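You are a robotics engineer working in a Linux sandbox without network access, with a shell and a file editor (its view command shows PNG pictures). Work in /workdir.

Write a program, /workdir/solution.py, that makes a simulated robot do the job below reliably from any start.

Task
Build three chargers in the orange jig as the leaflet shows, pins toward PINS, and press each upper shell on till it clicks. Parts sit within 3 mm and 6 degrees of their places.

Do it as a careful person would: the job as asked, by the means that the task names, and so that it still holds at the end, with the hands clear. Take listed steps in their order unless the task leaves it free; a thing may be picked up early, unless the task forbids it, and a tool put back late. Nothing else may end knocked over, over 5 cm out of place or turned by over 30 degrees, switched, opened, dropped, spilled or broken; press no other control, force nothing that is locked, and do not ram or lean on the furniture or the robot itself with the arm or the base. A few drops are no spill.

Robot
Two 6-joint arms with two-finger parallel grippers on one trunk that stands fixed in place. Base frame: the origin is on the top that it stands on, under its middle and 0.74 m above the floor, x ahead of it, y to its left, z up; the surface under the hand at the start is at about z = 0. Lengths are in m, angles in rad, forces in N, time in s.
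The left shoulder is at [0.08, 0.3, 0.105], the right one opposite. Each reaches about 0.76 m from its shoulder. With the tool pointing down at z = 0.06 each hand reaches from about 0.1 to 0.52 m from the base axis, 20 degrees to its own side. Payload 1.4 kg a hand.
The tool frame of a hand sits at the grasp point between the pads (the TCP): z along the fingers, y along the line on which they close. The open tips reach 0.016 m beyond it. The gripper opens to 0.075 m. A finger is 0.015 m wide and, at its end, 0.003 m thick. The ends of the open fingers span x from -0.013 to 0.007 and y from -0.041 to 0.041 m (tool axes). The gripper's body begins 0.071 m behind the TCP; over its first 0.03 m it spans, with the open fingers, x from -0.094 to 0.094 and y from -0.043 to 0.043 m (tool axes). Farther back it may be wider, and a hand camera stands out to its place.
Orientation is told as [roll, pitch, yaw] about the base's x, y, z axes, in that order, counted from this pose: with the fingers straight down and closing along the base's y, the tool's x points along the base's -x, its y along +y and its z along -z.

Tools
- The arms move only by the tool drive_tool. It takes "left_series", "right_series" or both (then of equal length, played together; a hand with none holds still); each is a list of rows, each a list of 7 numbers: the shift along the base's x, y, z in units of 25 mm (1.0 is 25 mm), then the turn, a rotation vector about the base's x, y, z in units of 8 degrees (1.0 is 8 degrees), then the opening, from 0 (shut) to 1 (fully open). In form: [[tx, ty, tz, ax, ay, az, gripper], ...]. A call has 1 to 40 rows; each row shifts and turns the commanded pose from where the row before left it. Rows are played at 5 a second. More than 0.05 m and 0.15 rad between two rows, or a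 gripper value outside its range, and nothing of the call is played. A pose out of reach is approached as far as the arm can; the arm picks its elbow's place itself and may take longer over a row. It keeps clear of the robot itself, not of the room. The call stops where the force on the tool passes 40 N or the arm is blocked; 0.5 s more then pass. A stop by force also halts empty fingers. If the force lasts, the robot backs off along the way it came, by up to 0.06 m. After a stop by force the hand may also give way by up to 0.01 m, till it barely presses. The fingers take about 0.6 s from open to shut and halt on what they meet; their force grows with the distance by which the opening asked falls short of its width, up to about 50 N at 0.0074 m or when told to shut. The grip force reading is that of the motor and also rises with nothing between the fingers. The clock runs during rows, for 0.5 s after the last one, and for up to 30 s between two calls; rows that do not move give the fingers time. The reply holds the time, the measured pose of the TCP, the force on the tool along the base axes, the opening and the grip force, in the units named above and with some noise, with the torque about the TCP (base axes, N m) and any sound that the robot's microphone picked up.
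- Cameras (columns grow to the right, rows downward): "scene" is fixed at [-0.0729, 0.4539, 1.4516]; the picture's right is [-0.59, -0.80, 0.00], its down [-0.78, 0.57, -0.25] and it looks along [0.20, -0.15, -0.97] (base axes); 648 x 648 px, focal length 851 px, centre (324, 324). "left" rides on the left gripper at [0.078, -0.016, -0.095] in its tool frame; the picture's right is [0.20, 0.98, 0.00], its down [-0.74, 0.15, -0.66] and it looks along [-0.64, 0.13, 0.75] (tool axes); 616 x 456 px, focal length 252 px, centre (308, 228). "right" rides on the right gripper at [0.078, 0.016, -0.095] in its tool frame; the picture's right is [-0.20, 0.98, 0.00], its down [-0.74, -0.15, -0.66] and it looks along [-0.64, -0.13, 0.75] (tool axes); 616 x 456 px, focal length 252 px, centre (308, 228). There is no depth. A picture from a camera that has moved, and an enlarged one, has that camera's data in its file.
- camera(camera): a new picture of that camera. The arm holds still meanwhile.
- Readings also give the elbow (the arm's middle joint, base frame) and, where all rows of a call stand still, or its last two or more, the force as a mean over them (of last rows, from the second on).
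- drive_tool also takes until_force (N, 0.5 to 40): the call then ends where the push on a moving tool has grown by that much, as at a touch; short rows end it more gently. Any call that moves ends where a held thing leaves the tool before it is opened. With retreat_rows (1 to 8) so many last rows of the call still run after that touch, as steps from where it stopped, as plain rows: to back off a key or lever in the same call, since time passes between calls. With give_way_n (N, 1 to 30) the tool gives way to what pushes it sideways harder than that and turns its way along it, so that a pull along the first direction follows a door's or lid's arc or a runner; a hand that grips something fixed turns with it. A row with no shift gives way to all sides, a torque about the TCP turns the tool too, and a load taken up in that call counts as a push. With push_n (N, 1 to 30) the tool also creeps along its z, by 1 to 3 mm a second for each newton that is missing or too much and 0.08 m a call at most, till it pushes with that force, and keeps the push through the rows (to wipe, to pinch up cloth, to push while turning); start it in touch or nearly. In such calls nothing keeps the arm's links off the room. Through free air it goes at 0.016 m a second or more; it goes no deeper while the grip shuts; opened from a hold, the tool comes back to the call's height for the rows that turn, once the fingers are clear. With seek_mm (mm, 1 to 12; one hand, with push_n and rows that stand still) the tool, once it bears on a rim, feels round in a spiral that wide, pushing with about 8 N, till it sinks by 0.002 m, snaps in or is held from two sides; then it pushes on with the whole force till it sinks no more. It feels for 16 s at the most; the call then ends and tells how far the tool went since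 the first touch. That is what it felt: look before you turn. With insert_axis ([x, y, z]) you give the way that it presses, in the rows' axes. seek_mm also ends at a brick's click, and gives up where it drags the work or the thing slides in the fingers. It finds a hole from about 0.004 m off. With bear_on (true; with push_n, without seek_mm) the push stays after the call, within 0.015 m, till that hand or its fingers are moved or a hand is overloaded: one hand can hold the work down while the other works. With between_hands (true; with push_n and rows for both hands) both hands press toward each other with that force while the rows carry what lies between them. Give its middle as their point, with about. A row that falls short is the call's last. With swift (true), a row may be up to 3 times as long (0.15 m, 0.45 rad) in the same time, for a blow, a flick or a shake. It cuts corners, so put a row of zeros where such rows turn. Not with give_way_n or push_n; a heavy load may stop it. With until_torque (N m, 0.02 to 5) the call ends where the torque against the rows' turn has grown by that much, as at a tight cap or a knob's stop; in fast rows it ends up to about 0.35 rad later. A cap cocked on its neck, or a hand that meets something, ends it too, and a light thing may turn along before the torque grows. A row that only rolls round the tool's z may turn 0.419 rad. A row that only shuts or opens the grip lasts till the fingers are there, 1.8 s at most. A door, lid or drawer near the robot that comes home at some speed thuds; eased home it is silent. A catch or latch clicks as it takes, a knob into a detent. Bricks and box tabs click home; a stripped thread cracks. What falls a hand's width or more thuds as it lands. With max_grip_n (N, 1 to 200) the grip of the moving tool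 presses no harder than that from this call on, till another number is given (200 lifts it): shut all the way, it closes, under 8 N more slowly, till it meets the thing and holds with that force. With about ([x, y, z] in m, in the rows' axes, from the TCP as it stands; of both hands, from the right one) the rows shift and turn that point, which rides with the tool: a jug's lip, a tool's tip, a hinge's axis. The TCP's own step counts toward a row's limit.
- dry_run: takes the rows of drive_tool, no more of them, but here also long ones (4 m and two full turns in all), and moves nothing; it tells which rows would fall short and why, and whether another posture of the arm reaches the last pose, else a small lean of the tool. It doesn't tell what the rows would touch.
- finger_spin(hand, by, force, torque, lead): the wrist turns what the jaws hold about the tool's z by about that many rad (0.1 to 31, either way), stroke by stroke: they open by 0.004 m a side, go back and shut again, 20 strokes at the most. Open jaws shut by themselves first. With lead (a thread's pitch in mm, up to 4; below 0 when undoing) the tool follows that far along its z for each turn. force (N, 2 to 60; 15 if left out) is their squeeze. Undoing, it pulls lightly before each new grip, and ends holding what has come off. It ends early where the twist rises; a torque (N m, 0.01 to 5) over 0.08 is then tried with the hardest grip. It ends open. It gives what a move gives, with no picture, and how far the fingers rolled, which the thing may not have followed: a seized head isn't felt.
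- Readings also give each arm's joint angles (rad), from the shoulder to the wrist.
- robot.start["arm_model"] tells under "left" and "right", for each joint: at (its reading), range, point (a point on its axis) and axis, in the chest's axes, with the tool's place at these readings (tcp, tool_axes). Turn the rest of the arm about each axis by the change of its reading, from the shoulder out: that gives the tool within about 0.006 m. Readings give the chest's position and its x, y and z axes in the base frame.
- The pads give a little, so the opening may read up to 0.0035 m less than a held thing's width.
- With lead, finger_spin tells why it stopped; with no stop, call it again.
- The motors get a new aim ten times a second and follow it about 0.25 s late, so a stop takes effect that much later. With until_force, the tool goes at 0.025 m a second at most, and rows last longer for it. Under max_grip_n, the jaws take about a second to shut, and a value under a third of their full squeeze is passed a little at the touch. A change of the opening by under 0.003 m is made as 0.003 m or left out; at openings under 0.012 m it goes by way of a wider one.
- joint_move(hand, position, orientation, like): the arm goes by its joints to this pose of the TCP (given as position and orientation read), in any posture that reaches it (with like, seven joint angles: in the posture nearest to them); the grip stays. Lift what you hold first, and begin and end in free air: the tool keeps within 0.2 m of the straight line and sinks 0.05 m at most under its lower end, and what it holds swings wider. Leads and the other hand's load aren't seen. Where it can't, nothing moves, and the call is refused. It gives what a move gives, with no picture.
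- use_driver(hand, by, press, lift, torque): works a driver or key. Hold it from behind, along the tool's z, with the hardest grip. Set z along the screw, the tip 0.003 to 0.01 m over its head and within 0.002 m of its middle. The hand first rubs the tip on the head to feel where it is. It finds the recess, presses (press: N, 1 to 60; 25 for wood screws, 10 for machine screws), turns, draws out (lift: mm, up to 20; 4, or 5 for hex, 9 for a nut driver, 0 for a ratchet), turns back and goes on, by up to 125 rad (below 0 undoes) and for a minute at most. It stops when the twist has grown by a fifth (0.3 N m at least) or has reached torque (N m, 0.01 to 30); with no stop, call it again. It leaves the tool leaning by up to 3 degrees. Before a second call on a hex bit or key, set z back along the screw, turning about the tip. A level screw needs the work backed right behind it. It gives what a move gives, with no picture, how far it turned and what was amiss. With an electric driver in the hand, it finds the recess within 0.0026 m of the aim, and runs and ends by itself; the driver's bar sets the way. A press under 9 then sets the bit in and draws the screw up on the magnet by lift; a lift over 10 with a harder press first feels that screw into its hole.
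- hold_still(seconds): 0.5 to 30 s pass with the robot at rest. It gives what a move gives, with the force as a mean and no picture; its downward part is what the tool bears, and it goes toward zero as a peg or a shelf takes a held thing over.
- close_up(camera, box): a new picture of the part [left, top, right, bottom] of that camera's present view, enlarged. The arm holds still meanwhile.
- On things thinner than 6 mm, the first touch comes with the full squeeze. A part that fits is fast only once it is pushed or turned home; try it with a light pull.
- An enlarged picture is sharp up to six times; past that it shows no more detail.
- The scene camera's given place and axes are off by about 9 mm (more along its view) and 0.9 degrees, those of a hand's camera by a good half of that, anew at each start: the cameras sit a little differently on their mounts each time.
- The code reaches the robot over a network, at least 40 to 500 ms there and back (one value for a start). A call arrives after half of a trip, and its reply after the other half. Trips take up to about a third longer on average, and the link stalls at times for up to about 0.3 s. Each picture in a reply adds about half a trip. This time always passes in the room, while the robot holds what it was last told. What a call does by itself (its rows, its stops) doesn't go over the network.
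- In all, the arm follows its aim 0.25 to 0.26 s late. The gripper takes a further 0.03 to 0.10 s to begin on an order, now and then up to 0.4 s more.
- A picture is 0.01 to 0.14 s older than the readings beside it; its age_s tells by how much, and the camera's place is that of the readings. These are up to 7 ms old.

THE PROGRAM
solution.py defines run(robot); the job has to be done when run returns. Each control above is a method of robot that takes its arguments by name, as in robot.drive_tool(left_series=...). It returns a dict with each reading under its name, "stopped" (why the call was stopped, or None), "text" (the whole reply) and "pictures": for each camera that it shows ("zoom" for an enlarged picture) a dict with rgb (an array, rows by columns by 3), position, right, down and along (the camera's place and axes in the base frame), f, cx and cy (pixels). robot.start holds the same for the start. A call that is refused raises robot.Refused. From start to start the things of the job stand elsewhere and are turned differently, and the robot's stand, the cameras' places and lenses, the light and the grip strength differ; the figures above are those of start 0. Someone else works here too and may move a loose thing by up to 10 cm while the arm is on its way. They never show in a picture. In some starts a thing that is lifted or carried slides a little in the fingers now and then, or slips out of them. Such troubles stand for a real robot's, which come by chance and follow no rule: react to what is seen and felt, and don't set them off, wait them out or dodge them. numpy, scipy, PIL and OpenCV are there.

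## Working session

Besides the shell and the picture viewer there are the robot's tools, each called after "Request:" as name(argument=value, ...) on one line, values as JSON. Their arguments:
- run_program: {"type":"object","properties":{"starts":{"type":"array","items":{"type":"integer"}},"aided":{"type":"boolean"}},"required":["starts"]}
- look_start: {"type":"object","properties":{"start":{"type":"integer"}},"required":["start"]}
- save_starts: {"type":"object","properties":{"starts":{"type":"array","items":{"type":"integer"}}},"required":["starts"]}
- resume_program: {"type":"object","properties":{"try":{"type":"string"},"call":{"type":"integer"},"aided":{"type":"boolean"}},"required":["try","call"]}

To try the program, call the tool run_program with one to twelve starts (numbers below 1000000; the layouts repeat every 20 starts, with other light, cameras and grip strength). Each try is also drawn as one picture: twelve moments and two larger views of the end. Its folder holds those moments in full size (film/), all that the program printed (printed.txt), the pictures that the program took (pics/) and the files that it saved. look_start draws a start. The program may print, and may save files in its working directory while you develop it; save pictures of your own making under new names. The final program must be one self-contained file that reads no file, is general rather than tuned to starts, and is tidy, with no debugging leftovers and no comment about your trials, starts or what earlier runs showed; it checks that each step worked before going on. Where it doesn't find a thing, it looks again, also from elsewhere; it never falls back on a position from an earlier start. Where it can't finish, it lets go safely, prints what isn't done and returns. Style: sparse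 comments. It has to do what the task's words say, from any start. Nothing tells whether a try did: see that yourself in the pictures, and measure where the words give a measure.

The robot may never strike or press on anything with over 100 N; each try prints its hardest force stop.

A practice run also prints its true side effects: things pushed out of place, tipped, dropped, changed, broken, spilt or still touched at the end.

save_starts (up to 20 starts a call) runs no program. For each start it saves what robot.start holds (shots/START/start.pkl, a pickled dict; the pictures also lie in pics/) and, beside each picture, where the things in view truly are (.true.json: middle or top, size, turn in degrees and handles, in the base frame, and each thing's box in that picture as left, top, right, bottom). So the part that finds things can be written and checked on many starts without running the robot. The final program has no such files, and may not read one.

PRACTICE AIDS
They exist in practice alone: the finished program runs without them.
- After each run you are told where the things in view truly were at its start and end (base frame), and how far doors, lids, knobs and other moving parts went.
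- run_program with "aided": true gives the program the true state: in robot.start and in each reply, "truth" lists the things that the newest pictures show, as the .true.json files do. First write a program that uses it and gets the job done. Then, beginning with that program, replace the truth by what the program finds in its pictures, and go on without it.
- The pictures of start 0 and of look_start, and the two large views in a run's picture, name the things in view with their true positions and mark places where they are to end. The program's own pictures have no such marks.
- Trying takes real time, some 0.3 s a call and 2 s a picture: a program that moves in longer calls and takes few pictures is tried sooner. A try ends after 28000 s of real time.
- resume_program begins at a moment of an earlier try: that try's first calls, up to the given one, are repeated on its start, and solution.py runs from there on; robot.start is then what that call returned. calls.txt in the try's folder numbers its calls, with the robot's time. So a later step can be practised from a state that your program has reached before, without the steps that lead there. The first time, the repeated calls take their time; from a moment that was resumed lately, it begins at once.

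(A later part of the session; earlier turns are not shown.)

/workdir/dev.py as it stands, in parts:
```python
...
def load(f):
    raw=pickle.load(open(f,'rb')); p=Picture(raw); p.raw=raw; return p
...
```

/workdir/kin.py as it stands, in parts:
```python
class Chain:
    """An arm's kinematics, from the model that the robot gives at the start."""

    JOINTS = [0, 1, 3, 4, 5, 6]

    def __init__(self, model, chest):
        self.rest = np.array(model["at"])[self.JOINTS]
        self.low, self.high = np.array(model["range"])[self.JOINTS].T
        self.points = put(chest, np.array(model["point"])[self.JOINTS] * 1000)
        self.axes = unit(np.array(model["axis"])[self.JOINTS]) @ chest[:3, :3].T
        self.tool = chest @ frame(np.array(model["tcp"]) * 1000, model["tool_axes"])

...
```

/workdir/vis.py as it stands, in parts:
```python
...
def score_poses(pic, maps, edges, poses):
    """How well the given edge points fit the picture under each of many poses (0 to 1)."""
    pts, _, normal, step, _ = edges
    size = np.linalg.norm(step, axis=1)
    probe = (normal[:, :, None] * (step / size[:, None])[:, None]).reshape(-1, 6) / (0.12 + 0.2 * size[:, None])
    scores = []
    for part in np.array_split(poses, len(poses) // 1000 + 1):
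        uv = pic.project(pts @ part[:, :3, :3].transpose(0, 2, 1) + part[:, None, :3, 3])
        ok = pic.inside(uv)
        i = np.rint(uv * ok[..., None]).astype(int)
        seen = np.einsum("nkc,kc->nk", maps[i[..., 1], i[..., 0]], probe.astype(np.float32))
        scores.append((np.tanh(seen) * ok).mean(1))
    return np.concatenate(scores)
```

View /workdir/tmp/a.png

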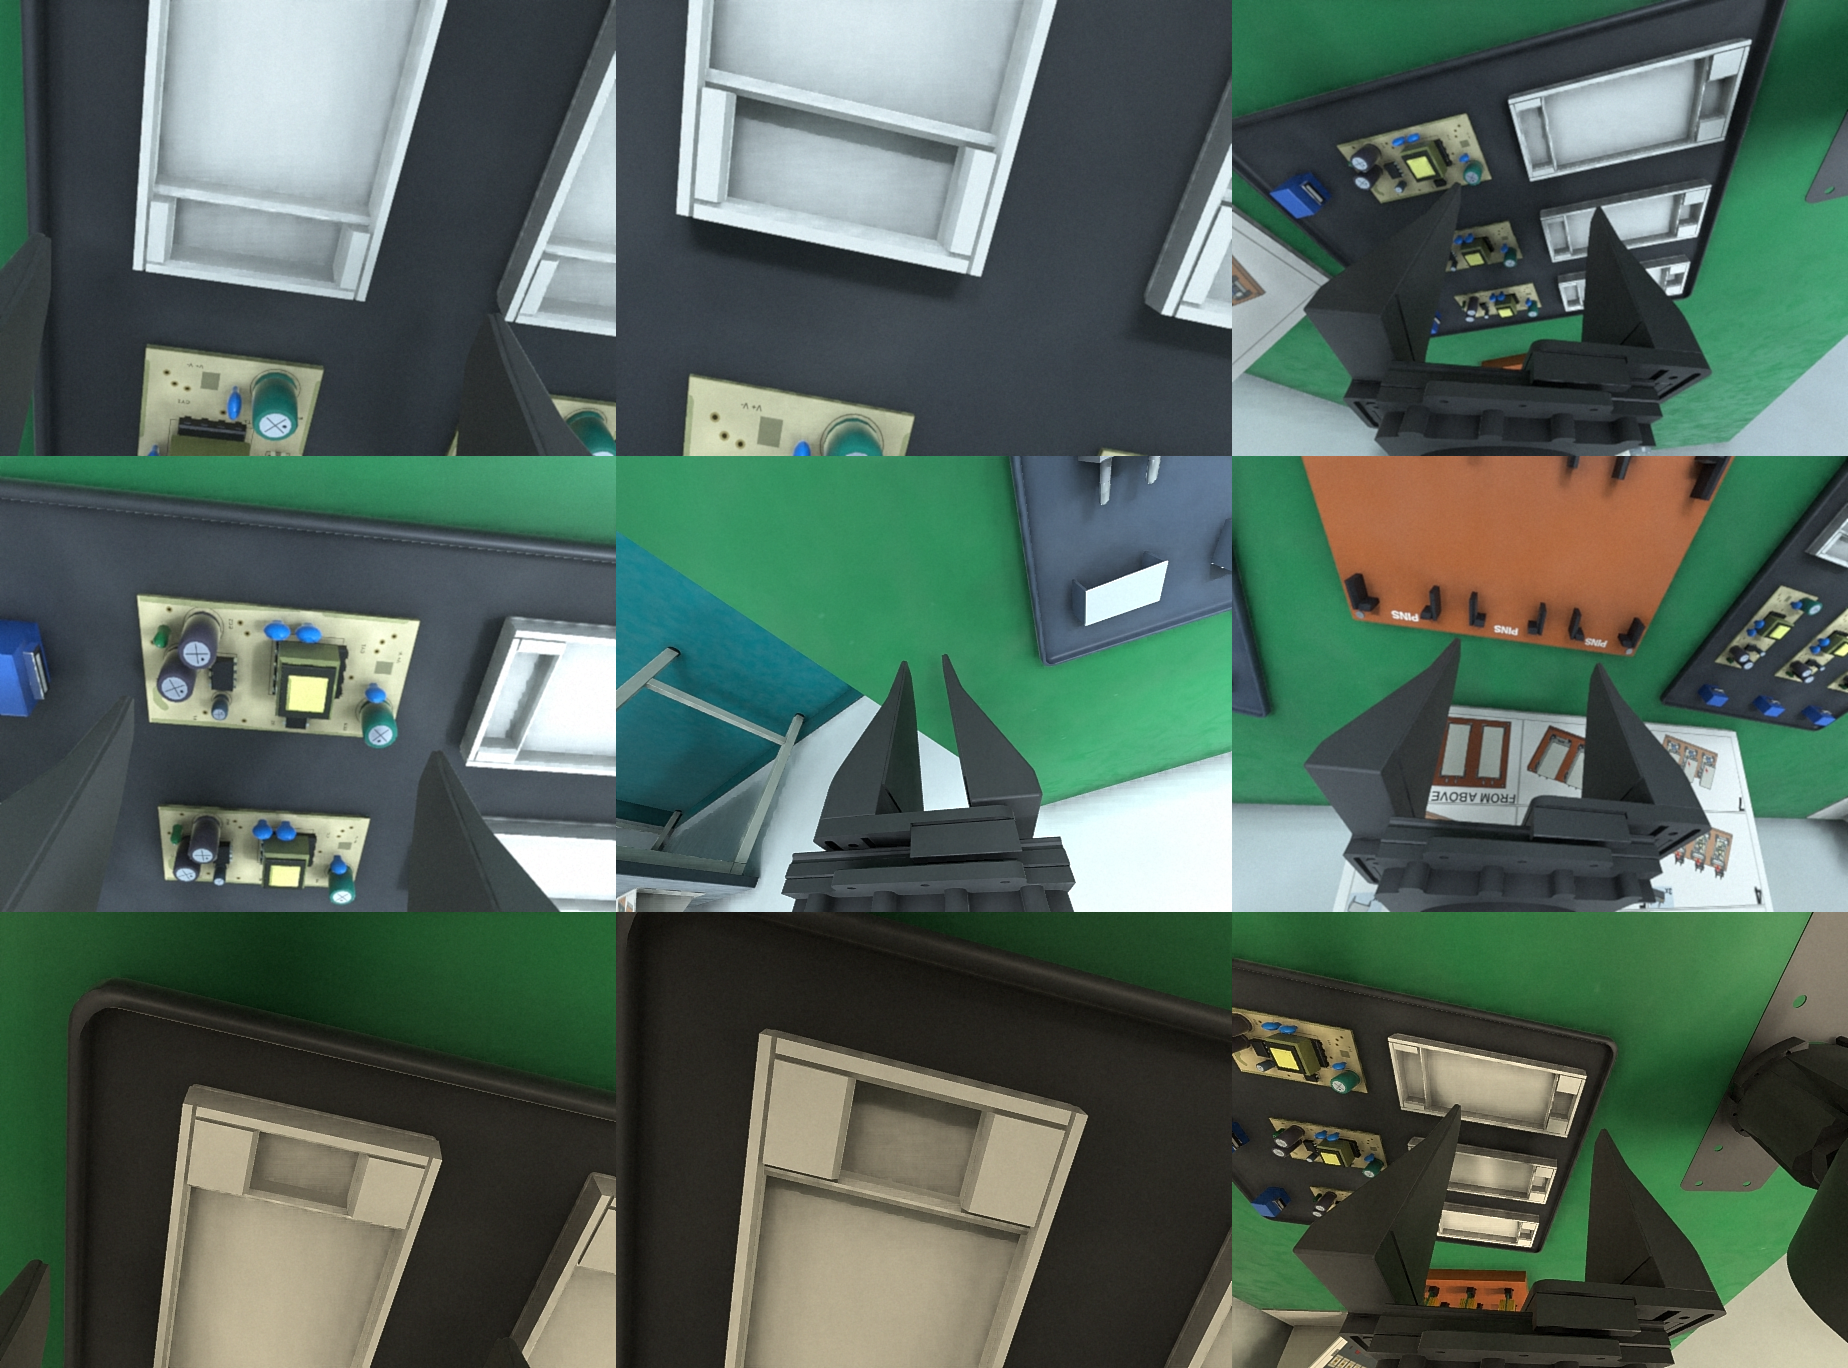

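```bash
cd /workdir && df -h . | tail -1; du -sh runs; ls runs/009_start25/pics runs/008_start10/pics | head -30; cat runs/008_start10/pics/$(ls runs/008_start10/pics | grep json | sed -n 5p); python - <<'E'
import pickle
print(pickle.load(open('/workdir/tmp/fi2.pkl','rb'))[0])
s=pickle.load(open('/workdir/runs/009_start25/start.pkl','rb')); print(s.keys())
E
```

```text
/dev/vda        252G  2.4G   79G   3% /
442M	runs
runs/008_start10/pics:
000_left.json
000_left.png
000_right.json
000_right.png
000_scene.json
000_scene.png
003_left.json
003_left.png
004_zoom.json
004_zoom.png
007_left.json
007_left.png
008_zoom.json
008_zoom.png
010_left.json
010_left.png
011_zoom.json
011_zoom.png
014_left.json
014_left.png
015_zoom.json
015_zoom.png
019_right.json
019_right.png
020_zoom.json
020_zoom.png
022_right.json
022_right.png
023_zoom.json
{"position": [0.2622, 0.0158, 0.1767], "right": [-0.1973, 0.9803, -0.0161], "down": [0.7405, 0.1597, 0.6528], "along": [0.6424, 0.1169, -0.7574], "f": 630.2, "cx": 308.0, "cy": 195.4, "age_s": 0.044}{'tx': np.float64(-4.828332691507102), 'tt': np.float64(2.9492686408546693), 'nk': np.float64(-0.5380394096363688), 'ki': np.float64(0.5330444492645786), 'ko': np.float64(7.35737218702023), 'kz': np.float64(-9.035806602676475), 'kx': np.float64(-26.54086998899538), 'nb': np.float64(-0.2025869991776633), 'bi': np.float64(3.2308558238659817), 'bo': np.float64(22.921878894498672), 'bz': -48, 'bx': np.float64(-59.405748946160166)}
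dict_keys(['stopped', 'text', 'time_s', 'left_position', 'left_orientation', 'left_force', 'left_torque', 'left_width', 'left_gripper_force', 'left_joint angles', 'left_elbow', 'right_position', 'right_orientation', 'right_force', 'right_torque', 'right_width', 'right_gripper_force', 'right_joint angles', 'right_elbow', 'chest position', 'chest axes', 'pictures', 'arm_model'])
```

```bash
mkdir -p /workdir/src /workdir/old && cd /workdir && cp vis.py kin.py old/ && cat > src/a_geometry.py <<'E'
"""Builds three chargers in the jig, steering each part by the hand's camera.

Lengths are in mm and poses are 4 x 4 matrices. A part's frame has its origin under its middle and x toward PINS.
"""
import itertools
from dataclasses import dataclass

import cv2
import numpy as np
from scipy.optimize import linear_sum_assignment
from scipy.spatial import ConvexHull
from scipy.spatial.transform import Rotation as Rot


class Trouble(Exception):
    """A step didn't work out."""


# ---------------------------------------------------------------- geometry

def pose(p=(0, 0, 0), turn=(0, 0, 0)):
    T = np.eye(4)
    T[:3, :3] = cv2.Rodrigues(np.array(turn, float))[0]
    T[:3, 3] = p
    return T


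def flat(x, y, z, yaw=0):
    return pose((x, y, z), (0, 0, yaw))


def frame(metres, axes):
    return pose(np.array(metres) * 1000, Rot.from_matrix(np.transpose(axes)).as_rotvec())


def inv(T):
    M = np.eye(4)
    M[:3, :3] = T[:3, :3].T
    M[:3, 3] = -T[:3, :3].T @ T[:3, 3]
    return M


def put(T, pts):
    return np.asarray(pts, float) @ T[:3, :3].T + T[:3, 3]


def twist(T):
    return np.r_[T[:3, 3], Rot.from_matrix(T[:3, :3]).as_rotvec()]


def shift_between(A, B):
    """The shift and the turn, along the base's axes, that take A to B."""
    return np.r_[B[:3, 3] - A[:3, 3], twist(B @ inv(A))[3:]]


def raised(T, height):
    return flat(0, 0, height) @ T


def yaw_of(T):
    return float(np.arctan2(T[1, 0] - T[0, 1], T[0, 0] + T[1, 1]))


def apart(A, B):
    return float(np.linalg.norm((A - B)[:2, 3]))


def unit(v):
    return v / (np.linalg.norm(v, axis=-1, keepdims=True) + 1e-12)


def box(xs, ys, zs):
    return list(itertools.product(xs, ys, zs))


def span(half, step):
    return step * np.arange(-(half // step), half // step + 1)


def slopes(f, size):
    """The derivatives of f at zero, one column for each of its numbers."""
    return np.column_stack([(f(1e-4 * d) - f(-1e-4 * d)) / 2e-4 for d in np.eye(size)])


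class Solid:
    """A convex piece with its rough colours; `bevel` is how far its top and bottom edges are broken."""

    def __init__(self, pts, top, side=None, bevel=(0, 0), track=True):
        pts = np.array(pts, float)
        hull = ConvexHull(pts)
        self.pts = pts[hull.vertices]
        self.planes = hull.equations[np.unique(hull.equations.round(4) + 0.0, axis=0, return_index=True)[1]]
        up = np.clip(self.planes[:, 2:3], 0, 1)
        self.colours = up * np.array(top) + (1 - up) * np.array(side or top)
        on = np.abs(self.pts @ self.planes[:, :3].T + self.planes[:, 3]) < 0.01
        self.edges = []
        for a, b in itertools.combinations(range(len(self.planes)), 2):
            ends = self.pts[on[:, a] & on[:, b]]
            lean = self.planes[a, 2] + self.planes[b, 2]
            if len(ends) == 2 and (lean > 0.9 if track == "top" else track):
                broken = bevel[0] if lean > 0.9 else bevel[1] if lean < -0.9 else 0
                self.edges.append(np.r_[ends[0], ends[1], self.planes[a, :3], self.planes[b, :3], broken])


class Shape:
    def __init__(self, solids):
        self.solids = solids
        self.pts = np.vstack([s.pts for s in solids])
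        self.edges = np.array([e for s in solids for e in s.edges])
        self.centre = (self.pts.min(0) + self.pts.max(0)) / 2
        self.size = np.ptp(self.pts, axis=0)
        self.balls = np.array([np.r_[s.pts.mean(0), np.linalg.norm(s.pts - s.pts.mean(0), axis=1).max()]
                               for s in solids])

    def cast(self, eye, rays):
        """Depth and colour of what each unit ray hits first."""
        depth, colour = np.full(len(rays), np.inf), np.zeros((len(rays), 3))
        to = self.balls[:, :3] - eye
        near = (to ** 2).sum(1) - np.maximum(rays @ to.T, 0) ** 2 < self.balls[:, 3] ** 2
        for k in np.flatnonzero(near.any(0)):
            solid, i = self.solids[k], np.flatnonzero(near[:, k])
            slope = rays[i] @ solid.planes[:, :3].T
            slope[np.abs(slope) < 1e-9] = 1e-9
            t = -(solid.planes[:, :3] @ eye + solid.planes[:, 3]) / slope
            enter = np.where(slope < 0, t, -np.inf)
            first = enter.max(1)
            hit = (first < np.where(slope > 0, t, np.inf).min(1)) & (first > 0) & (first < depth[i])
            depth[i[hit]], colour[i[hit]] = first[hit], solid.colours[enter.argmax(1)[hit]]
        return depth, colour


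E
cat > src/b_things.py <<'E'
# ---------------------------------------------------------------- the things

GROUND, DARK, WHITE, GREY = (48, 78, 66), (45, 44, 43), (215, 215, 210), (125, 125, 122)
TRAY_FLOOR, JIG_TOP, BAYS = 4, 12, (78, 0, -78)
FINGERTIP = 16
FINGERS_DOWN = pose(turn=(0, np.pi, 0))


def ring(u, v, radius):
    return [(u + radius * np.cos(a), v + radius * np.sin(a)) for a in (np.arange(10) + 0.5) * np.pi / 5]


def upright(outline, heights):
    return [(x, y, z) for x, y in outline for z in heights]


def jig_shape():
    solids = [Solid(box((-72, 77.8), (-117.9, 117.9), (-JIG_TOP, 0)), (200, 100, 50), (120, 60, 30), (1, 1))]
    post = [(0, 0), (4, 0), (4, 15.8), (1.6, 15.8), (0, 12.8)]
    for bay, sx, sy in box(BAYS, (-1, 1), (-1, 1)):
        for pts in ([(sx * x, bay + sy * (23.5 + u), z) for u, z in post for x in (40, 60)],
                    [(sx * (56 + u), bay + sy * y, z) for u, z in post for y in (16.5, 23.5)]):
            solids.append(Solid(pts, (40, 40, 42), (25, 25, 27)))
    return Shape(solids)


def lower_shape():
    wall, height = (WHITE, GREY, (0.3, 0.3)), (0, 9.7)
    solids = [Solid(box((-38.5, 38.5), (-20.6, 20.6), (0, 2)), (190, 190, 186), (165, 165, 162), track=False),
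              Solid(box((-53, 53), (-20.6, 20.6), (0, 1.9)), (140, 140, 137), track=False)]
    for s in (-1, 1):
        solids += [Solid(box((-55.55, 55.55), (s * 21.2, s * 23.05), height), *wall),
                   Solid(box((s * 53.5, s * 55.55), (-21.2, 21.2), height), *wall),
                   Solid(box((40.3, 53.5), (s * 16.8, s * 21.2), height), WHITE, GREY, track="top"),
                   Solid(box((-53.5, -40.3), (s * 9.8, s * 21.2), height), WHITE, GREY, track="top"),
                   Solid(box((s * 38.5, s * 40.3), (-21.2, 21.2), (0, 7)), WHITE, (165, 165, 162), track=False)]
    return Shape(solids)


def board_shape():
    blue = (40, 110, 210)
    solids = [Solid(box((-38, 38), (-20, 20), (0, 1.6)), (205, 190, 125), (90, 85, 50)),
              Solid(box((-15.8, 0.4), (-12, 6), (1.6, 14.8)), (110, 110, 55), (90, 88, 40)),
              Solid(box((-15.2, -0.3), (-11.3, 5.3), (14.8, 15.8)), DARK),
              Solid(box((-12.9, -2.6), (-8.35, 2.3), (15.8, 16)), (240, 230, 110)),
              Solid(box((12.6, 18.8), (-4.65, 4.65), (1.6, 4.9)), DARK),
              Solid(box((-10, -3.6), (11.7, 16.2), (1.6, 4.9)), DARK)]
    loose_fit = [(box((-20, 4), (-10.7, 4.7), (1.6, 4)), DARK), (box((-11, 4.5), (-17.5, -14.5), (1.6, 8)), blue),
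                 (box((-32.5, -26.5), (-0.5, 2.5), (1.6, 8)), blue),
                 (upright(ring(15, 10, 2.3), (1.6, 11)), (60, 70, 80)),
                 (upright(ring(-31, 10.5, 4.7), (1.6, 15)), (30, 120, 105)),
                 (upright(ring(27, -3, 4.7), (1.6, 17.6)), (60, 50, 65)),
                 (upright(ring(21, -13, 4.7), (1.6, 17.6)), (60, 50, 65))]
    return Shape(solids + [Solid(pts, colour, track=False) for pts, colour in loose_fit])


def pin_shape():
    solids = [Solid(box((-5.8, 5.8), (-16, 16), (0, 20)), (125, 125, 132), (80, 78, 78), (0.5, 1.2))]
    for s in (-1, 1):
        solids += [Solid(box((-4, 2.07), (s * 7.43, s * 11.54), (20, 20.2)), (130, 95, 30)),
                   Solid([(x, y, z) for y, z in ring(s * 9.5, 12, 1.7) for x in (5.8, 24.5)], (135, 135, 135))]
    return Shape(solids)


def port_shape():
    return Shape([Solid(box((-5.8, 5.8), (-9, 9), (0, 19.9)), (55, 105, 185), (28, 58, 120), (0.5, 1.2)),
                  Solid(box((-8.3, -5.8), (-6.94, 6.94), (7.9, 13.5)), (110, 115, 130), (25, 25, 25))])


def shield_shape():
    legs = [Solid(box((-12, 12), (s * 19, s * 20), (0, 16)), GROUND, track=False) for s in (-1, 1)]
    return Shape([Solid(box((-12, 12), (-20, 20), (16, 17)), (170, 170, 170), GROUND, track="top")] + legs)


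def upper_shape():
    arrow = upright([(-43, 0), (-32.3, 8.9), (-32.3, -8.9)], (17, 17.05))
    return Shape([Solid(box((-55.55, 55.55), (-23.05, 23.05), (0, 17)), WHITE, GREY, (0.3, 0)),
                  Solid(arrow, (50, 95, 195), track="top")])


def finger_shape(opening):
    levels = [(FINGERTIP, (7, -4.8), (0, 2.95)), (-9, (6.5, -26.5), (0.5, 7.4)), (-48, (6.8, -59.4), (3.2, 22.9))]
    solids = [Solid(box((-60, 12), (-opening / 2 - 28, opening / 2 + 28), (-100, -48)), DARK, track=False)]
    for s in (-1, 1):
        cuts = [box(xs, [s * (opening / 2 + y) for y in ys], [z]) for z, xs, ys in levels]
        solids += [Solid(cuts[0] + cuts[1], DARK), Solid(cuts[1] + cuts[2], DARK)]
    return Shape(solids)


@dataclass(eq=False)
class Kind:
    name: str
    shape: Shape
    seat: tuple     # its origin in the lower shell's frame
    entry: float    # how far over its seat it first meets its guides
    tips: tuple     # where the fingertips go
    width: float
    tint: tuple     # weights of red, green and blue in which it stands out


LOWER = Kind("lower shell", lower_shape(), (0, 0, 0), 15.8, (0, 0, 3), 46, (1, 0, 0))
BOARD = Kind("board", board_shape(), (0, 0, 2), 7.7, (-7, -3, 9.5), 18, (1, 0, 0))
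PIN = Kind("pin block", pin_shape(), (46.6, 0, 2), 7.7, (-1, 0, 11.5), 32, (1, 0, 0))
PORT = Kind("port block", port_shape(), (-46.6, 0, 2), 7.7, (-1, 0, 10.5), 18, (-0.5, -0.5, 1))
SHIELD = Kind("heat shield", shield_shape(), (-7.2, 0, 3.6), 6.1, (0, 0, 9), 40, (1, 0, 0))
UPPER = Kind("upper shell", upper_shape(), (0, 0, 9.7), 12.3, (0, 0, 6), 46, (1, 0, 0))
STEPS = (LOWER, BOARD, PIN, PORT, SHIELD, UPPER)


@dataclass(eq=False)
class Thing:
    shape: Shape
    at: np.ndarray
    kind: Kind = None


E
cat > src/c_vision.py <<'E'
# ---------------------------------------------------------------- vision

def tone(rgb):
    return np.log(np.maximum(rgb, 0) + 20.0)


def greenish(rgb):
    return (rgb[..., 1] > 1.35 * rgb[..., 0] + 3) & (rgb[..., 1] > 1.15 * rgb[..., 2])


@dataclass
class Fit:
    at: np.ndarray
    doubt: np.ndarray   # covariance of a shift and turn in the thing's own frame
    share: float        # of the expected edge points, how many were found
    count: int

    @property
    def evidence(self):
        return (self.share - 0.5) * self.count


class View:
    """A picture, the camera's pose, and the things that are expected in it."""

    def __init__(self, raw, camera=None, things=()):
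        self.smooth = cv2.GaussianBlur(np.asarray(raw["rgb"], np.float32), (0, 0), 0.7)
        self.f = raw["f"]
        self.centre = np.array([raw["cx"], raw["cy"]]) - 0.5
        self.size = np.array(self.smooth.shape[1::-1])
        self.told = frame(raw["position"], [raw["right"], raw["down"], raw["along"]])
        self.camera = self.told if camera is None else camera
        self.things = list(things)
        self.gradients = {}

    def project(self, pts):
        pts = put(inv(self.camera), pts)
        return self.f * pts[..., :2] / np.maximum(pts[..., 2:], 1e-3) + self.centre

    def rays(self, uv):
        rays = np.concatenate([(uv - self.centre) / self.f, np.ones(uv.shape[:-1] + (1,))], -1)
        return unit(rays) @ self.camera[:3, :3].T

    def onto(self, uv, height):
        """Where pixels lie on a level plane."""
        rays, eye = self.rays(uv), self.camera[:3, 3]
        return eye + rays * (height - eye[2]) / np.minimum(rays[..., 2:], -0.05)

    def inside(self, uv, margin=0):
        return ((uv >= margin) & (uv <= self.size - 1 - margin)).all(-1)

    def sample(self, uv):
        return cv2.remap(self.smooth, uv.astype(np.float32), None, cv2.INTER_LINEAR, borderMode=cv2.BORDER_REPLICATE)

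    def colours(self, pts):
        """The colours at points, and which of them are in the picture."""
        uv = self.project(pts)
        return self.sample(uv.reshape(-1, uv.shape[-2], 2)).reshape(pts.shape), self.inside(uv)

    def trace(self, things, uv):
        """Depth, colour and the number of the thing that each pixel should show."""
        rays = self.rays(uv)
        depth, owner = np.full(len(rays), 1e4), np.full(len(rays), -1)
        colour = np.tile(np.array(GROUND, float), (len(rays), 1))
        for k, thing in enumerate(things):
            d, c = thing.shape.cast(put(inv(thing.at), self.camera[:3, 3]), rays @ thing.at[:3, :3])
            hit = d < depth
            depth[hit], colour[hit], owner[hit] = d[hit], c[hit], k
        return depth, colour, owner

    def edge_points(self, shape, at, gap=6):
        """Points along the edges that face the camera, their normals in the picture, and their edges' numbers."""
        eye = put(inv(at), self.camera[:3, 3])
        a, b, n1, n2, bevel = np.split(shape.edges, [3, 6, 9, 12], axis=1)
        f1, f2 = ((eye - a) * n1).sum(1), ((eye - a) * n2).sum(1)
        reach = np.linalg.norm(np.cross(unit(b - a), eye - a), axis=1)
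        ahead = inv(self.camera) @ at
        seen = (np.maximum(f1, f2) > 0) & (put(ahead, a)[:, 2] > 10) & (put(ahead, b)[:, 2] > 10)
        # A broken edge shows at its outer line against the background, else at its lower line.
        inward = np.where(np.minimum(f1, f2) > 0.05 * reach, n1[:, 2] > n2[:, 2], np.abs(f1) > np.abs(f2))
        shift = -bevel * np.where(inward[:, None], n1, n2)
        a, b = (a + shift)[seen], (b + shift)[seen]
        along = self.project(put(at, b)) - self.project(put(at, a))
        count = ((np.linalg.norm(along, axis=1) - 2) // gap).clip(0, 150).astype(int)
        edge = np.repeat(np.arange(len(a)), count)
        t = (np.arange(len(edge)) - np.repeat(np.cumsum(count) - count, count) + 0.7) / (count[edge] + 0.4)
        pts = a[edge] + t[:, None] * (b - a)[edge]
        keep = self.inside(self.project(put(at, pts)), 4)
        return pts[keep], unit(along[edge])[keep] @ [[0, 1], [-1, 0]], edge[keep]

    def edges(self, thing, at, gap=6):
        """The edge points of a thing that would show at this pose, with the step in tone across each."""
        pts, normal, edge = self.edge_points(thing.shape, at, gap)
        uv, far = self.project(put(at, pts)), np.linalg.norm(put(at, pts) - self.camera[:3, 3], axis=1)
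        aside = 1.2 + 0.5 * self.f / far[:, None]
        things = [Thing(thing.shape, at)] + [t for t in self.things if t is not thing]
        depth, colour, owner = self.trace(things, np.vstack([uv - aside * normal, uv + aside * normal]))
        depth, colour, owner = depth.reshape(2, -1), colour.reshape(2, -1, 3), owner.reshape(2, -1)
        slack = 1.5 + 4 * aside[:, 0] * far / self.f
        mine = ((owner == 0) & (np.abs(depth - far) < slack)).any(0) & (depth.min(0) > far - slack)
        step = tone(colour[1]) - tone(colour[0])
        keep = mine & (np.linalg.norm(step, axis=1) > 0.3)
        return pts[keep], normal[keep], step[keep], edge[keep]

    def hits(self, uv, normal, step, reach):
        """The offsets along each normal at which the expected step peaks, and their quality from 0 to 1."""
        offsets = np.arange(-reach - 1.5, reach + 1.6, 0.5)
        line = uv[:, None] + offsets[:, None] * normal[:, None]
        along = (normal @ [[0, 1], [-1, 0]])[:, None]
        colour = sum(self.sample(line + s * along) for s in (-2.2, -0.7, 0.7, 2.2)) / 4
        before, after = colour[:, :-4], colour[:, 4:]
        change, way = (after - before) / ((before + after) / 2 + 20), unit(step)[:, None]
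        strength = (change * way).sum(2)
        strength = np.minimum(strength, 2 * strength - 0.5 * np.linalg.norm(change, axis=2))
        slope = ((after - before) * way).sum(2)
        left, mid, right = slope[:, :-2], slope[:, 1:-1], slope[:, 2:]
        peak = (mid > left) & (mid >= right) & (mid > 3)
        quality = np.where(peak, strength[:, 1:-1] / (0.12 + 0.2 * np.linalg.norm(step, axis=1)[:, None]), 0).clip(0)
        at = offsets[3:-3] + 0.25 * (left - right) / np.where(peak, left - 2 * mid + right, -1)
        best = np.argsort(-quality, axis=1)[:, :3]
        quality = np.take_along_axis(quality, best, 1)
        quality = quality / np.maximum(quality[:, :1], 1)
        return np.take_along_axis(at, best, 1), np.where(quality > 0.15, quality, 0)

    def fit(self, thing, at, slack, reaches=(7, 4, 2)):
        """Moves a thing from `at` till its edges lie on those pictured; `slack` is its doubt in each of six ways."""
        x, prior = np.zeros(6), np.diag(1 / np.square(slack))
        for reach in reaches:
            T = at @ pose(x[:3], x[3:])
            pts, normal, step, edge = self.edges(thing, T)
            if len(pts) < 6:
                return Fit(at, np.linalg.inv(prior), 0, 0)
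            offsets, quality = self.hits(self.project(put(T, pts)), normal, step, reach)
            J = slopes(lambda d: (self.project(put(T @ pose(d[:3], d[3:]), pts)) * normal).sum(1), 6)
            # The errors along one edge are alike, so a long edge counts for less than its points.
            worth = np.minimum(1, (4 / np.bincount(edge)[edge]) ** 0.5)
            for blur in np.geomspace(0.6 * reach, max(0.6, 0.2 * reach), 7):
                like = quality * np.exp(-0.5 * (offsets / blur) ** 2)
                miss = (like * offsets).sum(1) / (like.sum(1) + 1e-9)
                weight = worth * like.sum(1) / (like.sum(1) + 0.15) / blur ** 2
                H = prior + J.T @ (J * weight[:, None])
                change = np.linalg.solve(H, J.T @ (weight * miss) - prior @ x)
                x, offsets = x + change, offsets - (J @ change)[:, None]
        found = np.minimum(1, 2 * (quality * (np.abs(offsets) < 1.2)).max(1))
        return Fit(at @ pose(x[:3], x[3:]), np.linalg.inv(H), float(found.mean()), len(pts))

    def scores(self, thing, at, poses, blur):
        """How well the edges that show at one pose fit the picture under each of many poses near it."""
        if blur not in self.gradients:
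            soft = tone(cv2.GaussianBlur(self.smooth, (0, 0), blur))
            self.gradients[blur] = np.dstack([cv2.Sobel(soft, cv2.CV_32F, *d) for d in ((1, 0), (0, 1))]) * blur / 3
        pts, normal, step, _ = self.edges(thing, at, gap=3 * blur)
        size = np.linalg.norm(step, axis=1, keepdims=True)
        probe = (normal[:, :, None] * unit(step)[:, None]).reshape(-1, 6) / (0.12 + 0.2 * size)
        scores = []
        for some in np.array_split(poses, len(poses) // 1000 + 1):
            uv = self.project(pts @ some[:, :3, :3].transpose(0, 2, 1) + some[:, None, :3, 3])
            ok = self.inside(uv)
            column, row = np.rint(uv * ok[..., None]).astype(int).transpose(2, 0, 1)
            seen = np.einsum("nkc,kc->nk", self.gradients[blur][row, column], probe.astype(np.float32))
            scores.append((np.tanh(seen) * ok).sum(1) / (len(pts) + 5))
        return np.concatenate(scores)

    def best_fit(self, thing, groups, slack, blur, most=3):
        """Fits a thing from the likeliest of many poses, which come in groups of similar ones."""
        ranked = []
        for poses in groups:
            scores = self.scores(thing, poses[len(poses) // 2], poses, blur)
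            ranked.append((scores.max(), poses[scores.argmax()]))
        ranked.sort(key=lambda entry: -entry[0])
        fits = [self.fit(thing, at, slack, (2.5 * blur, 4, 2)) for _, at in ranked[:most]]
        return max(fits, key=lambda fit: fit.evidence)

    def search(self, thing, at, slack, spread, headings=(0,)):
        """Finds a thing that lies within `spread` of a pose and within 15 degrees of one of the headings."""
        scale = self.f / np.linalg.norm((at - self.camera)[:3, 3])
        blur = float(np.clip(round(2 * scale) / 2, 1, 4))
        step = 1.5 * blur / scale
        shifts = np.array([flat(x, y, 0) for x, y, _ in box(span(spread, step), span(spread, step), [0])]) - np.eye(4)
        turns = span(0.27, min(0.13, 3 * step / thing.shape.size.max()))
        groups = [np.concatenate([at @ flat(0, 0, 0, h + turn) + shifts for turn in turns]) for h in headings]
        return self.best_fit(thing, groups, slack, blur, most=4)

    def patches(self, kind):
        """Poses of the patches that stand out in a kind's tint and have about its size."""
        bright = tone(self.smooth) @ np.array(kind.tint, np.float32)
        length, breadth, height = kind.shape.size
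        eye, found = self.camera[:3, 3], []
        for level in np.linspace(np.median(bright), bright.max(), 12)[1:-1]:
            for outline in cv2.findContours((bright > level).astype(np.uint8), cv2.RETR_LIST, cv2.CHAIN_APPROX_SIMPLE)[0]:
                if cv2.contourArea(outline) < 20:
                    continue
                pts = self.onto(outline[:, 0].astype(float), TRAY_FLOOR + 0.6 * height)
                (x, y), sides, _ = cv2.minAreaRect(pts[:, :2].astype(np.float32))
                slant = np.hypot(x - eye[0], y - eye[1]) / eye[2]
                extra = np.sort(sides) - np.sort([length, breadth])
                fits = (extra < 8 + height * slant).all() and max(sides) > 0.8 * max(length, breadth) and extra[0] > -22
                if fits and slant < 1.8 and all(apart(flat(x, y, 0), other) > 5 for other in found):
                    found.append(flat(x, y, TRAY_FLOOR))
        return found


E
cat > src/d_arm.py <<'E'
# ---------------------------------------------------------------- the arms

class Chain:
    """An arm's kinematics, from the model that the robot gives at the start."""

    JOINTS = [0, 1, 3, 4, 5, 6]

    def __init__(self, model, chest):
        self.rest = np.array(model["at"])[self.JOINTS]
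        self.low, self.high = np.array(model["range"])[self.JOINTS].T
        self.points = put(chest, np.array(model["point"])[self.JOINTS] * 1000)
        self.axes = unit(np.array(model["axis"])[self.JOINTS]) @ chest[:3, :3].T
        self.tool = chest @ frame(model["tcp"], model["tool_axes"])

    def forward(self, q):
        """The tool's pose, and how each joint shifts and turns it."""
        T, spots = np.eye(4), []
        for point, axis, angle in zip(self.points, self.axes, q - self.rest):
            spots.append((put(T, point), T[:3, :3] @ axis))
            step = pose(turn=axis * angle)
            step[:3, 3] = point - step[:3, :3] @ point
            T = T @ step
        T = T @ self.tool
        points, axes = np.array(spots).transpose(1, 0, 2)
        return T, np.vstack([np.cross(axes, T[:3, 3] - points).T, axes.T])

    def solve(self, goal, q):
        """Joint angles for a tool pose, and by how much they miss it."""
        weight = np.array([1, 1, 1, 200, 200, 200])
        for _ in range(25):
            T, J = self.forward(q)
            miss = shift_between(T, goal) * weight
            if np.linalg.norm(miss) < 0.01:
                break
            J = J * weight[:, None]
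            step = np.linalg.solve(J.T @ J + 30 * np.eye(6), J.T @ miss)
            q = np.clip(q + step / max(1, 2.5 * np.abs(step).max()), self.low, self.high)
        return q, np.linalg.norm(miss)


class Arm:
    """Moves a hand to true poses, learning how its readings err and how its joints trail their aim."""

    # Errors of the readings: the base's shift, the tool's shift, the joints' offsets, the joints' play.
    DOUBT = np.r_[12, 12, 1.5, 2, 2, 2, 0.01, 0.015, 0.02, 0.04, 0.04, 0.04, 0.003, 0.002, 0.002, 0.003, 0.003, 0.003]
    FRICTION = np.array([4, 11, 7, 5, 6, 6]) / 1000
    SCATTER = np.array([1.3, 2.8, 3.2, 2.8, 2, 2]) / 1000
    TRAVEL, SQUEEZE = 80, 20

    def __init__(self, robot, name):
        self.robot, self.name = robot, name
        start = robot.start
        self.chain = Chain(start["arm_model"][name], frame(start["chest position"], start["chest axes"]))
        self.base = self.chain.points[0] * [1, 1, 0]
        self.error, self.doubt = np.zeros(18), np.diag(self.DOUBT ** 2)
        self.sag, self.friction = np.zeros(6), self.FRICTION.copy()
        self.q = self.q_seen = self.chain.rest
        self.take(start)
        self.aim, self.opening = self.q, self.width
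        self.told_mount = self.mount = inv(self.read) @ View(start["pictures"][name]).told
        self.held, self.grip = None, None

    def take(self, reply):
        self.reply = reply
        turn = Rot.from_euler("xyz", reply[self.name + "_orientation"]).as_rotvec()
        self.read = pose(np.array(reply[self.name + "_position"]) * 1000, turn) @ FINGERS_DOWN
        self.q = self.chain.solve(self.read, np.array(reply[self.name + "_joint angles"])[Chain.JOINTS])[0]
        self.width = reply[self.name + "_width"] * 1000

    def tool(self, change=0):
        e = self.error + change
        return pose(e[:3]) @ self.chain.forward(self.q + e[6:12] + e[12:])[0] @ pose(e[3:6])

    def joints_for(self, goal, near=None):
        e = self.error
        if near is None:
            near = np.array([-self.bearing(goal), 0.5, 1.3, 1.3, np.pi / 2, 0])
        q, miss = self.chain.solve(pose(-e[:3]) @ goal @ pose(-e[3:6]), near + e[6:12] + e[12:])
        return q - e[6:12] - e[12:], miss

    def bearing(self, T):
        return np.arctan2(T[1, 3] - self.base[1], T[0, 3] - self.base[0])

    def reaches(self, goal):
        """Whether the hand gets to a pose with some room to spare, and to travel height over it."""
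        outward = np.array([np.cos(self.bearing(goal)), np.sin(self.bearing(goal)), 0])
        for T in (pose(15 * outward) @ goal, pose(-15 * outward) @ goal, raised(goal, self.TRAVEL - goal[2, 3])):
            q, miss = self.joints_for(T)
            if miss > 0.5 or (np.minimum(q - self.chain.low, self.chain.high - q) < 0.06).any():
                return False
        return True

    def learn(self, thing_at, fit, ways=slice(6)):
        """Corrects the readings by a thing of known pose that was fitted from the present camera pose."""
        in_tool = inv(self.tool()) @ fit.at
        miss = lambda change: twist(inv(self.tool(change) @ in_tool) @ thing_at)[ways]
        noise = (fit.doubt + np.diag([0.1, 0.1, 0.1, 0.001, 0.001, 0.001]) ** 2)[ways, ways]
        change = np.zeros(18)
        for _ in range(2):
            H = slopes(lambda d: miss(change + d), 18)
            gain = self.doubt @ H.T @ np.linalg.inv(H @ self.doubt @ H.T + noise)
            change = gain @ (H @ change - miss(change))
        self.error, self.doubt = self.error + change, self.doubt - gain @ H @ self.doubt

    def picture(self, focus=None):
        """A view through the hand's camera, enlarged on the points given."""
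        kept = np.r_[np.ones(12), 0.8 * np.exp(-np.abs(self.q - self.q_seen).max() / 0.2) * np.ones(6)]
        self.error, self.q_seen = kept * self.error, self.q
        self.doubt = self.doubt * np.outer(kept, kept) + np.diag((1.0002 - kept ** 2) * self.DOUBT ** 2)
        if focus is None:
            raw = self.robot.camera(camera=self.name)["pictures"][self.name]
        else:
            whole = View(self.robot.start["pictures"][self.name], self.tool() @ self.mount)
            uv = whole.project(focus)
            half = whole.size / 2 * np.clip(((np.ptp(uv, axis=0) + 30) / whole.size).max(), 0.4, 1)
            middle = np.clip((uv.min(0) + uv.max(0)) / 2, half, whole.size - half)
            corners = [int(round(v)) for v in np.r_[middle - half, middle + half]]
            raw = self.robot.close_up(camera=self.name, box=corners)["pictures"]["zoom"]
        return View(raw, self.tool() @ self.mount, [Thing(finger_shape(self.width), self.tool())])

    def calibrate(self):
        """Finds how the camera sits on the hand from the outline of the fingers."""
        for opening, shift in ((75, 6), (30, 1), (75, 0.5)):
            self.open(opening)
            view = self.picture(put(self.tool(), box((7, -20), (-48, 48), (FINGERTIP, -25))))
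            fingers = view.things[0]
            steps = span(2.5 * shift, 1.5)
            shifts = box(steps, steps, [0])
            groups = [np.array([pose(view.camera[:3, :3] @ np.add(s, (0, 0, z))) @ fingers.at for s in shifts])
                      for z in span(2 * shift, 3)]
            fit = view.best_fit(fingers, groups, [shift] * 3 + [0.004] * 3, blur=3)
            if fit.share < 0.5:
                raise Trouble("the fingers don't show against the background")
            self.mount = inv(fit.at) @ view.camera

    def play(self, path, **options):
        """Drives the aim through joint angles, a row each."""
        rows, last = [], self.chain.forward(self.aim)[0]
        for q in path:
            T = self.chain.forward(q)[0]
            step = shift_between(last, T)
            parts = int(max(np.linalg.norm(step[:3]) / 45, np.linalg.norm(step[3:]) / 0.14)) + 1
            rows += [[*(step[:3] / 25 / parts), *(np.degrees(step[3:]) / 8 / parts), self.opening / 75]] * parts
            last = T
        self.aim = path[-1]
        for first in range(0, len(rows), 40):
            series = {self.name + "_series": np.array(rows[first:first + 40]).tolist()}
            self.take(self.robot.drive_tool(**series, **options))
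            if self.reply["stopped"]:
                self.aim = self.q
                return

    def reach_for(self, q, joints=True, via=(), free=True):
        """Moves the chosen joints to q, aiming beyond it by their friction."""
        start = self.q
        way = np.sign(q - (via[-1] if len(via) else start)) * joints
        aim = np.where(joints, q + self.sag + way * self.friction, start + self.sag)
        self.play([v + self.sag for v in via] + [aim, aim])
        if self.reply["stopped"]:
            raise Trouble("the arm was stopped: " + str(self.reply["stopped"]))
        if free:
            short = np.clip((q - self.q) * joints, -0.015, 0.015)
            self.sag = self.sag + 0.3 * short
            self.friction = np.clip(self.friction + 0.1 * way * short, 0.4 * self.FRICTION, 2.5 * self.FRICTION)

    def line(self, goal, speed, start=None):
        """Joint angles on the way to a pose, swinging round the arm's base; `speed` is in mm a row."""
        q = self.q if start is None else start
        ends = [self.chain.forward(j)[0] for j in (q, self.joints_for(goal)[0])]
        bearings = [self.bearing(T) for T in ends]
        A, B = [flat(0, 0, 0, -b) @ pose(-self.base) @ T for b, T in zip(bearings, ends)]
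        step, swing = shift_between(A, B), bearings[1] - bearings[0]
        yaws = [yaw_of(T @ FINGERS_DOWN) for T in (A, B)]
        lean = twist(inv(flat(0, 0, 0, -yaws[0]) @ A) @ flat(0, 0, 0, -yaws[1]) @ B)[3:]
        length = np.linalg.norm(np.r_[step[:3], swing * max(A[0, 3], B[0, 3]), 250 * np.diff(yaws), 250 * lean])
        path = []
        for t in np.linspace(0, 1, int(1.3 * length / speed) + 2)[1:]:
            t = t - 0.6 * np.sin(2 * np.pi * t) / (2 * np.pi)
            T = flat(0, 0, 0, t * (yaws[1] - yaws[0])) @ A @ pose(turn=t * lean)
            T[:3, 3] = A[:3, 3] + t * step[:3]
            q = self.chain.solve(flat(*self.base, bearings[0] + t * swing) @ T, q)[0]
            path.append(q)
        return path

    def go(self, goal, speed=6, free=True):
        path = self.line(goal, speed)
        self.reach_for(path[-1], via=path[:-1], free=free)

    def travel(self, goal):
        """Goes up to travel height, across, and down to the goal."""
        path = [self.q]
        if self.tool()[2, 3] < self.TRAVEL - 5:
            path += self.line(raised(self.tool(), self.TRAVEL - self.tool()[2, 3]), 14)
        path += self.line(raised(goal, max(0, self.TRAVEL - goal[2, 3])), 28, path[-1])
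        if goal[2, 3] < self.TRAVEL:
            path += self.line(goal, 12, path[-1])
        self.reach_for(path[-1], via=path[1:-1])

    def miss(self, goal, point):
        return shift_between(self.tool() @ point, goal @ point)

    def nudge(self, goal, point, weights, free=True):
        """A small step toward a pose, by those joints that promise the least error at `point` of the tool."""
        T, J = self.chain.forward(self.q)
        J[:3] += np.cross(J[3:].T, T[:3, :3] @ point[:3, 3]).T
        J, miss = J * np.array(weights)[:, None], self.miss(goal, point) * weights
        options = []
        for joints in np.array(list(itertools.product((False, True), repeat=6)))[1:]:
            step = np.linalg.lstsq(J * joints, miss, rcond=None)[0]
            scatter = np.square(J * joints * self.SCATTER).sum()
            options.append((np.square(J @ step - miss).sum() + scatter, step, joints))
        _, step, joints = min(options, key=lambda option: option[0])
        self.reach_for(self.q + step, joints, free=free)

    def settle(self, goal, point, weights, tries=6):
        """Nudges till the weighted error is under one."""
        for _ in range(tries):
            if np.linalg.norm(self.miss(goal, point) * weights) < 1:
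                break
            self.nudge(goal, point, weights)

    def open(self, opening):
        if abs(opening - self.opening) > 1:
            self.opening = opening
            self.play([self.q + self.sag] * 2, max_grip_n=self.SQUEEZE)


E
```

```text
(no output)
```

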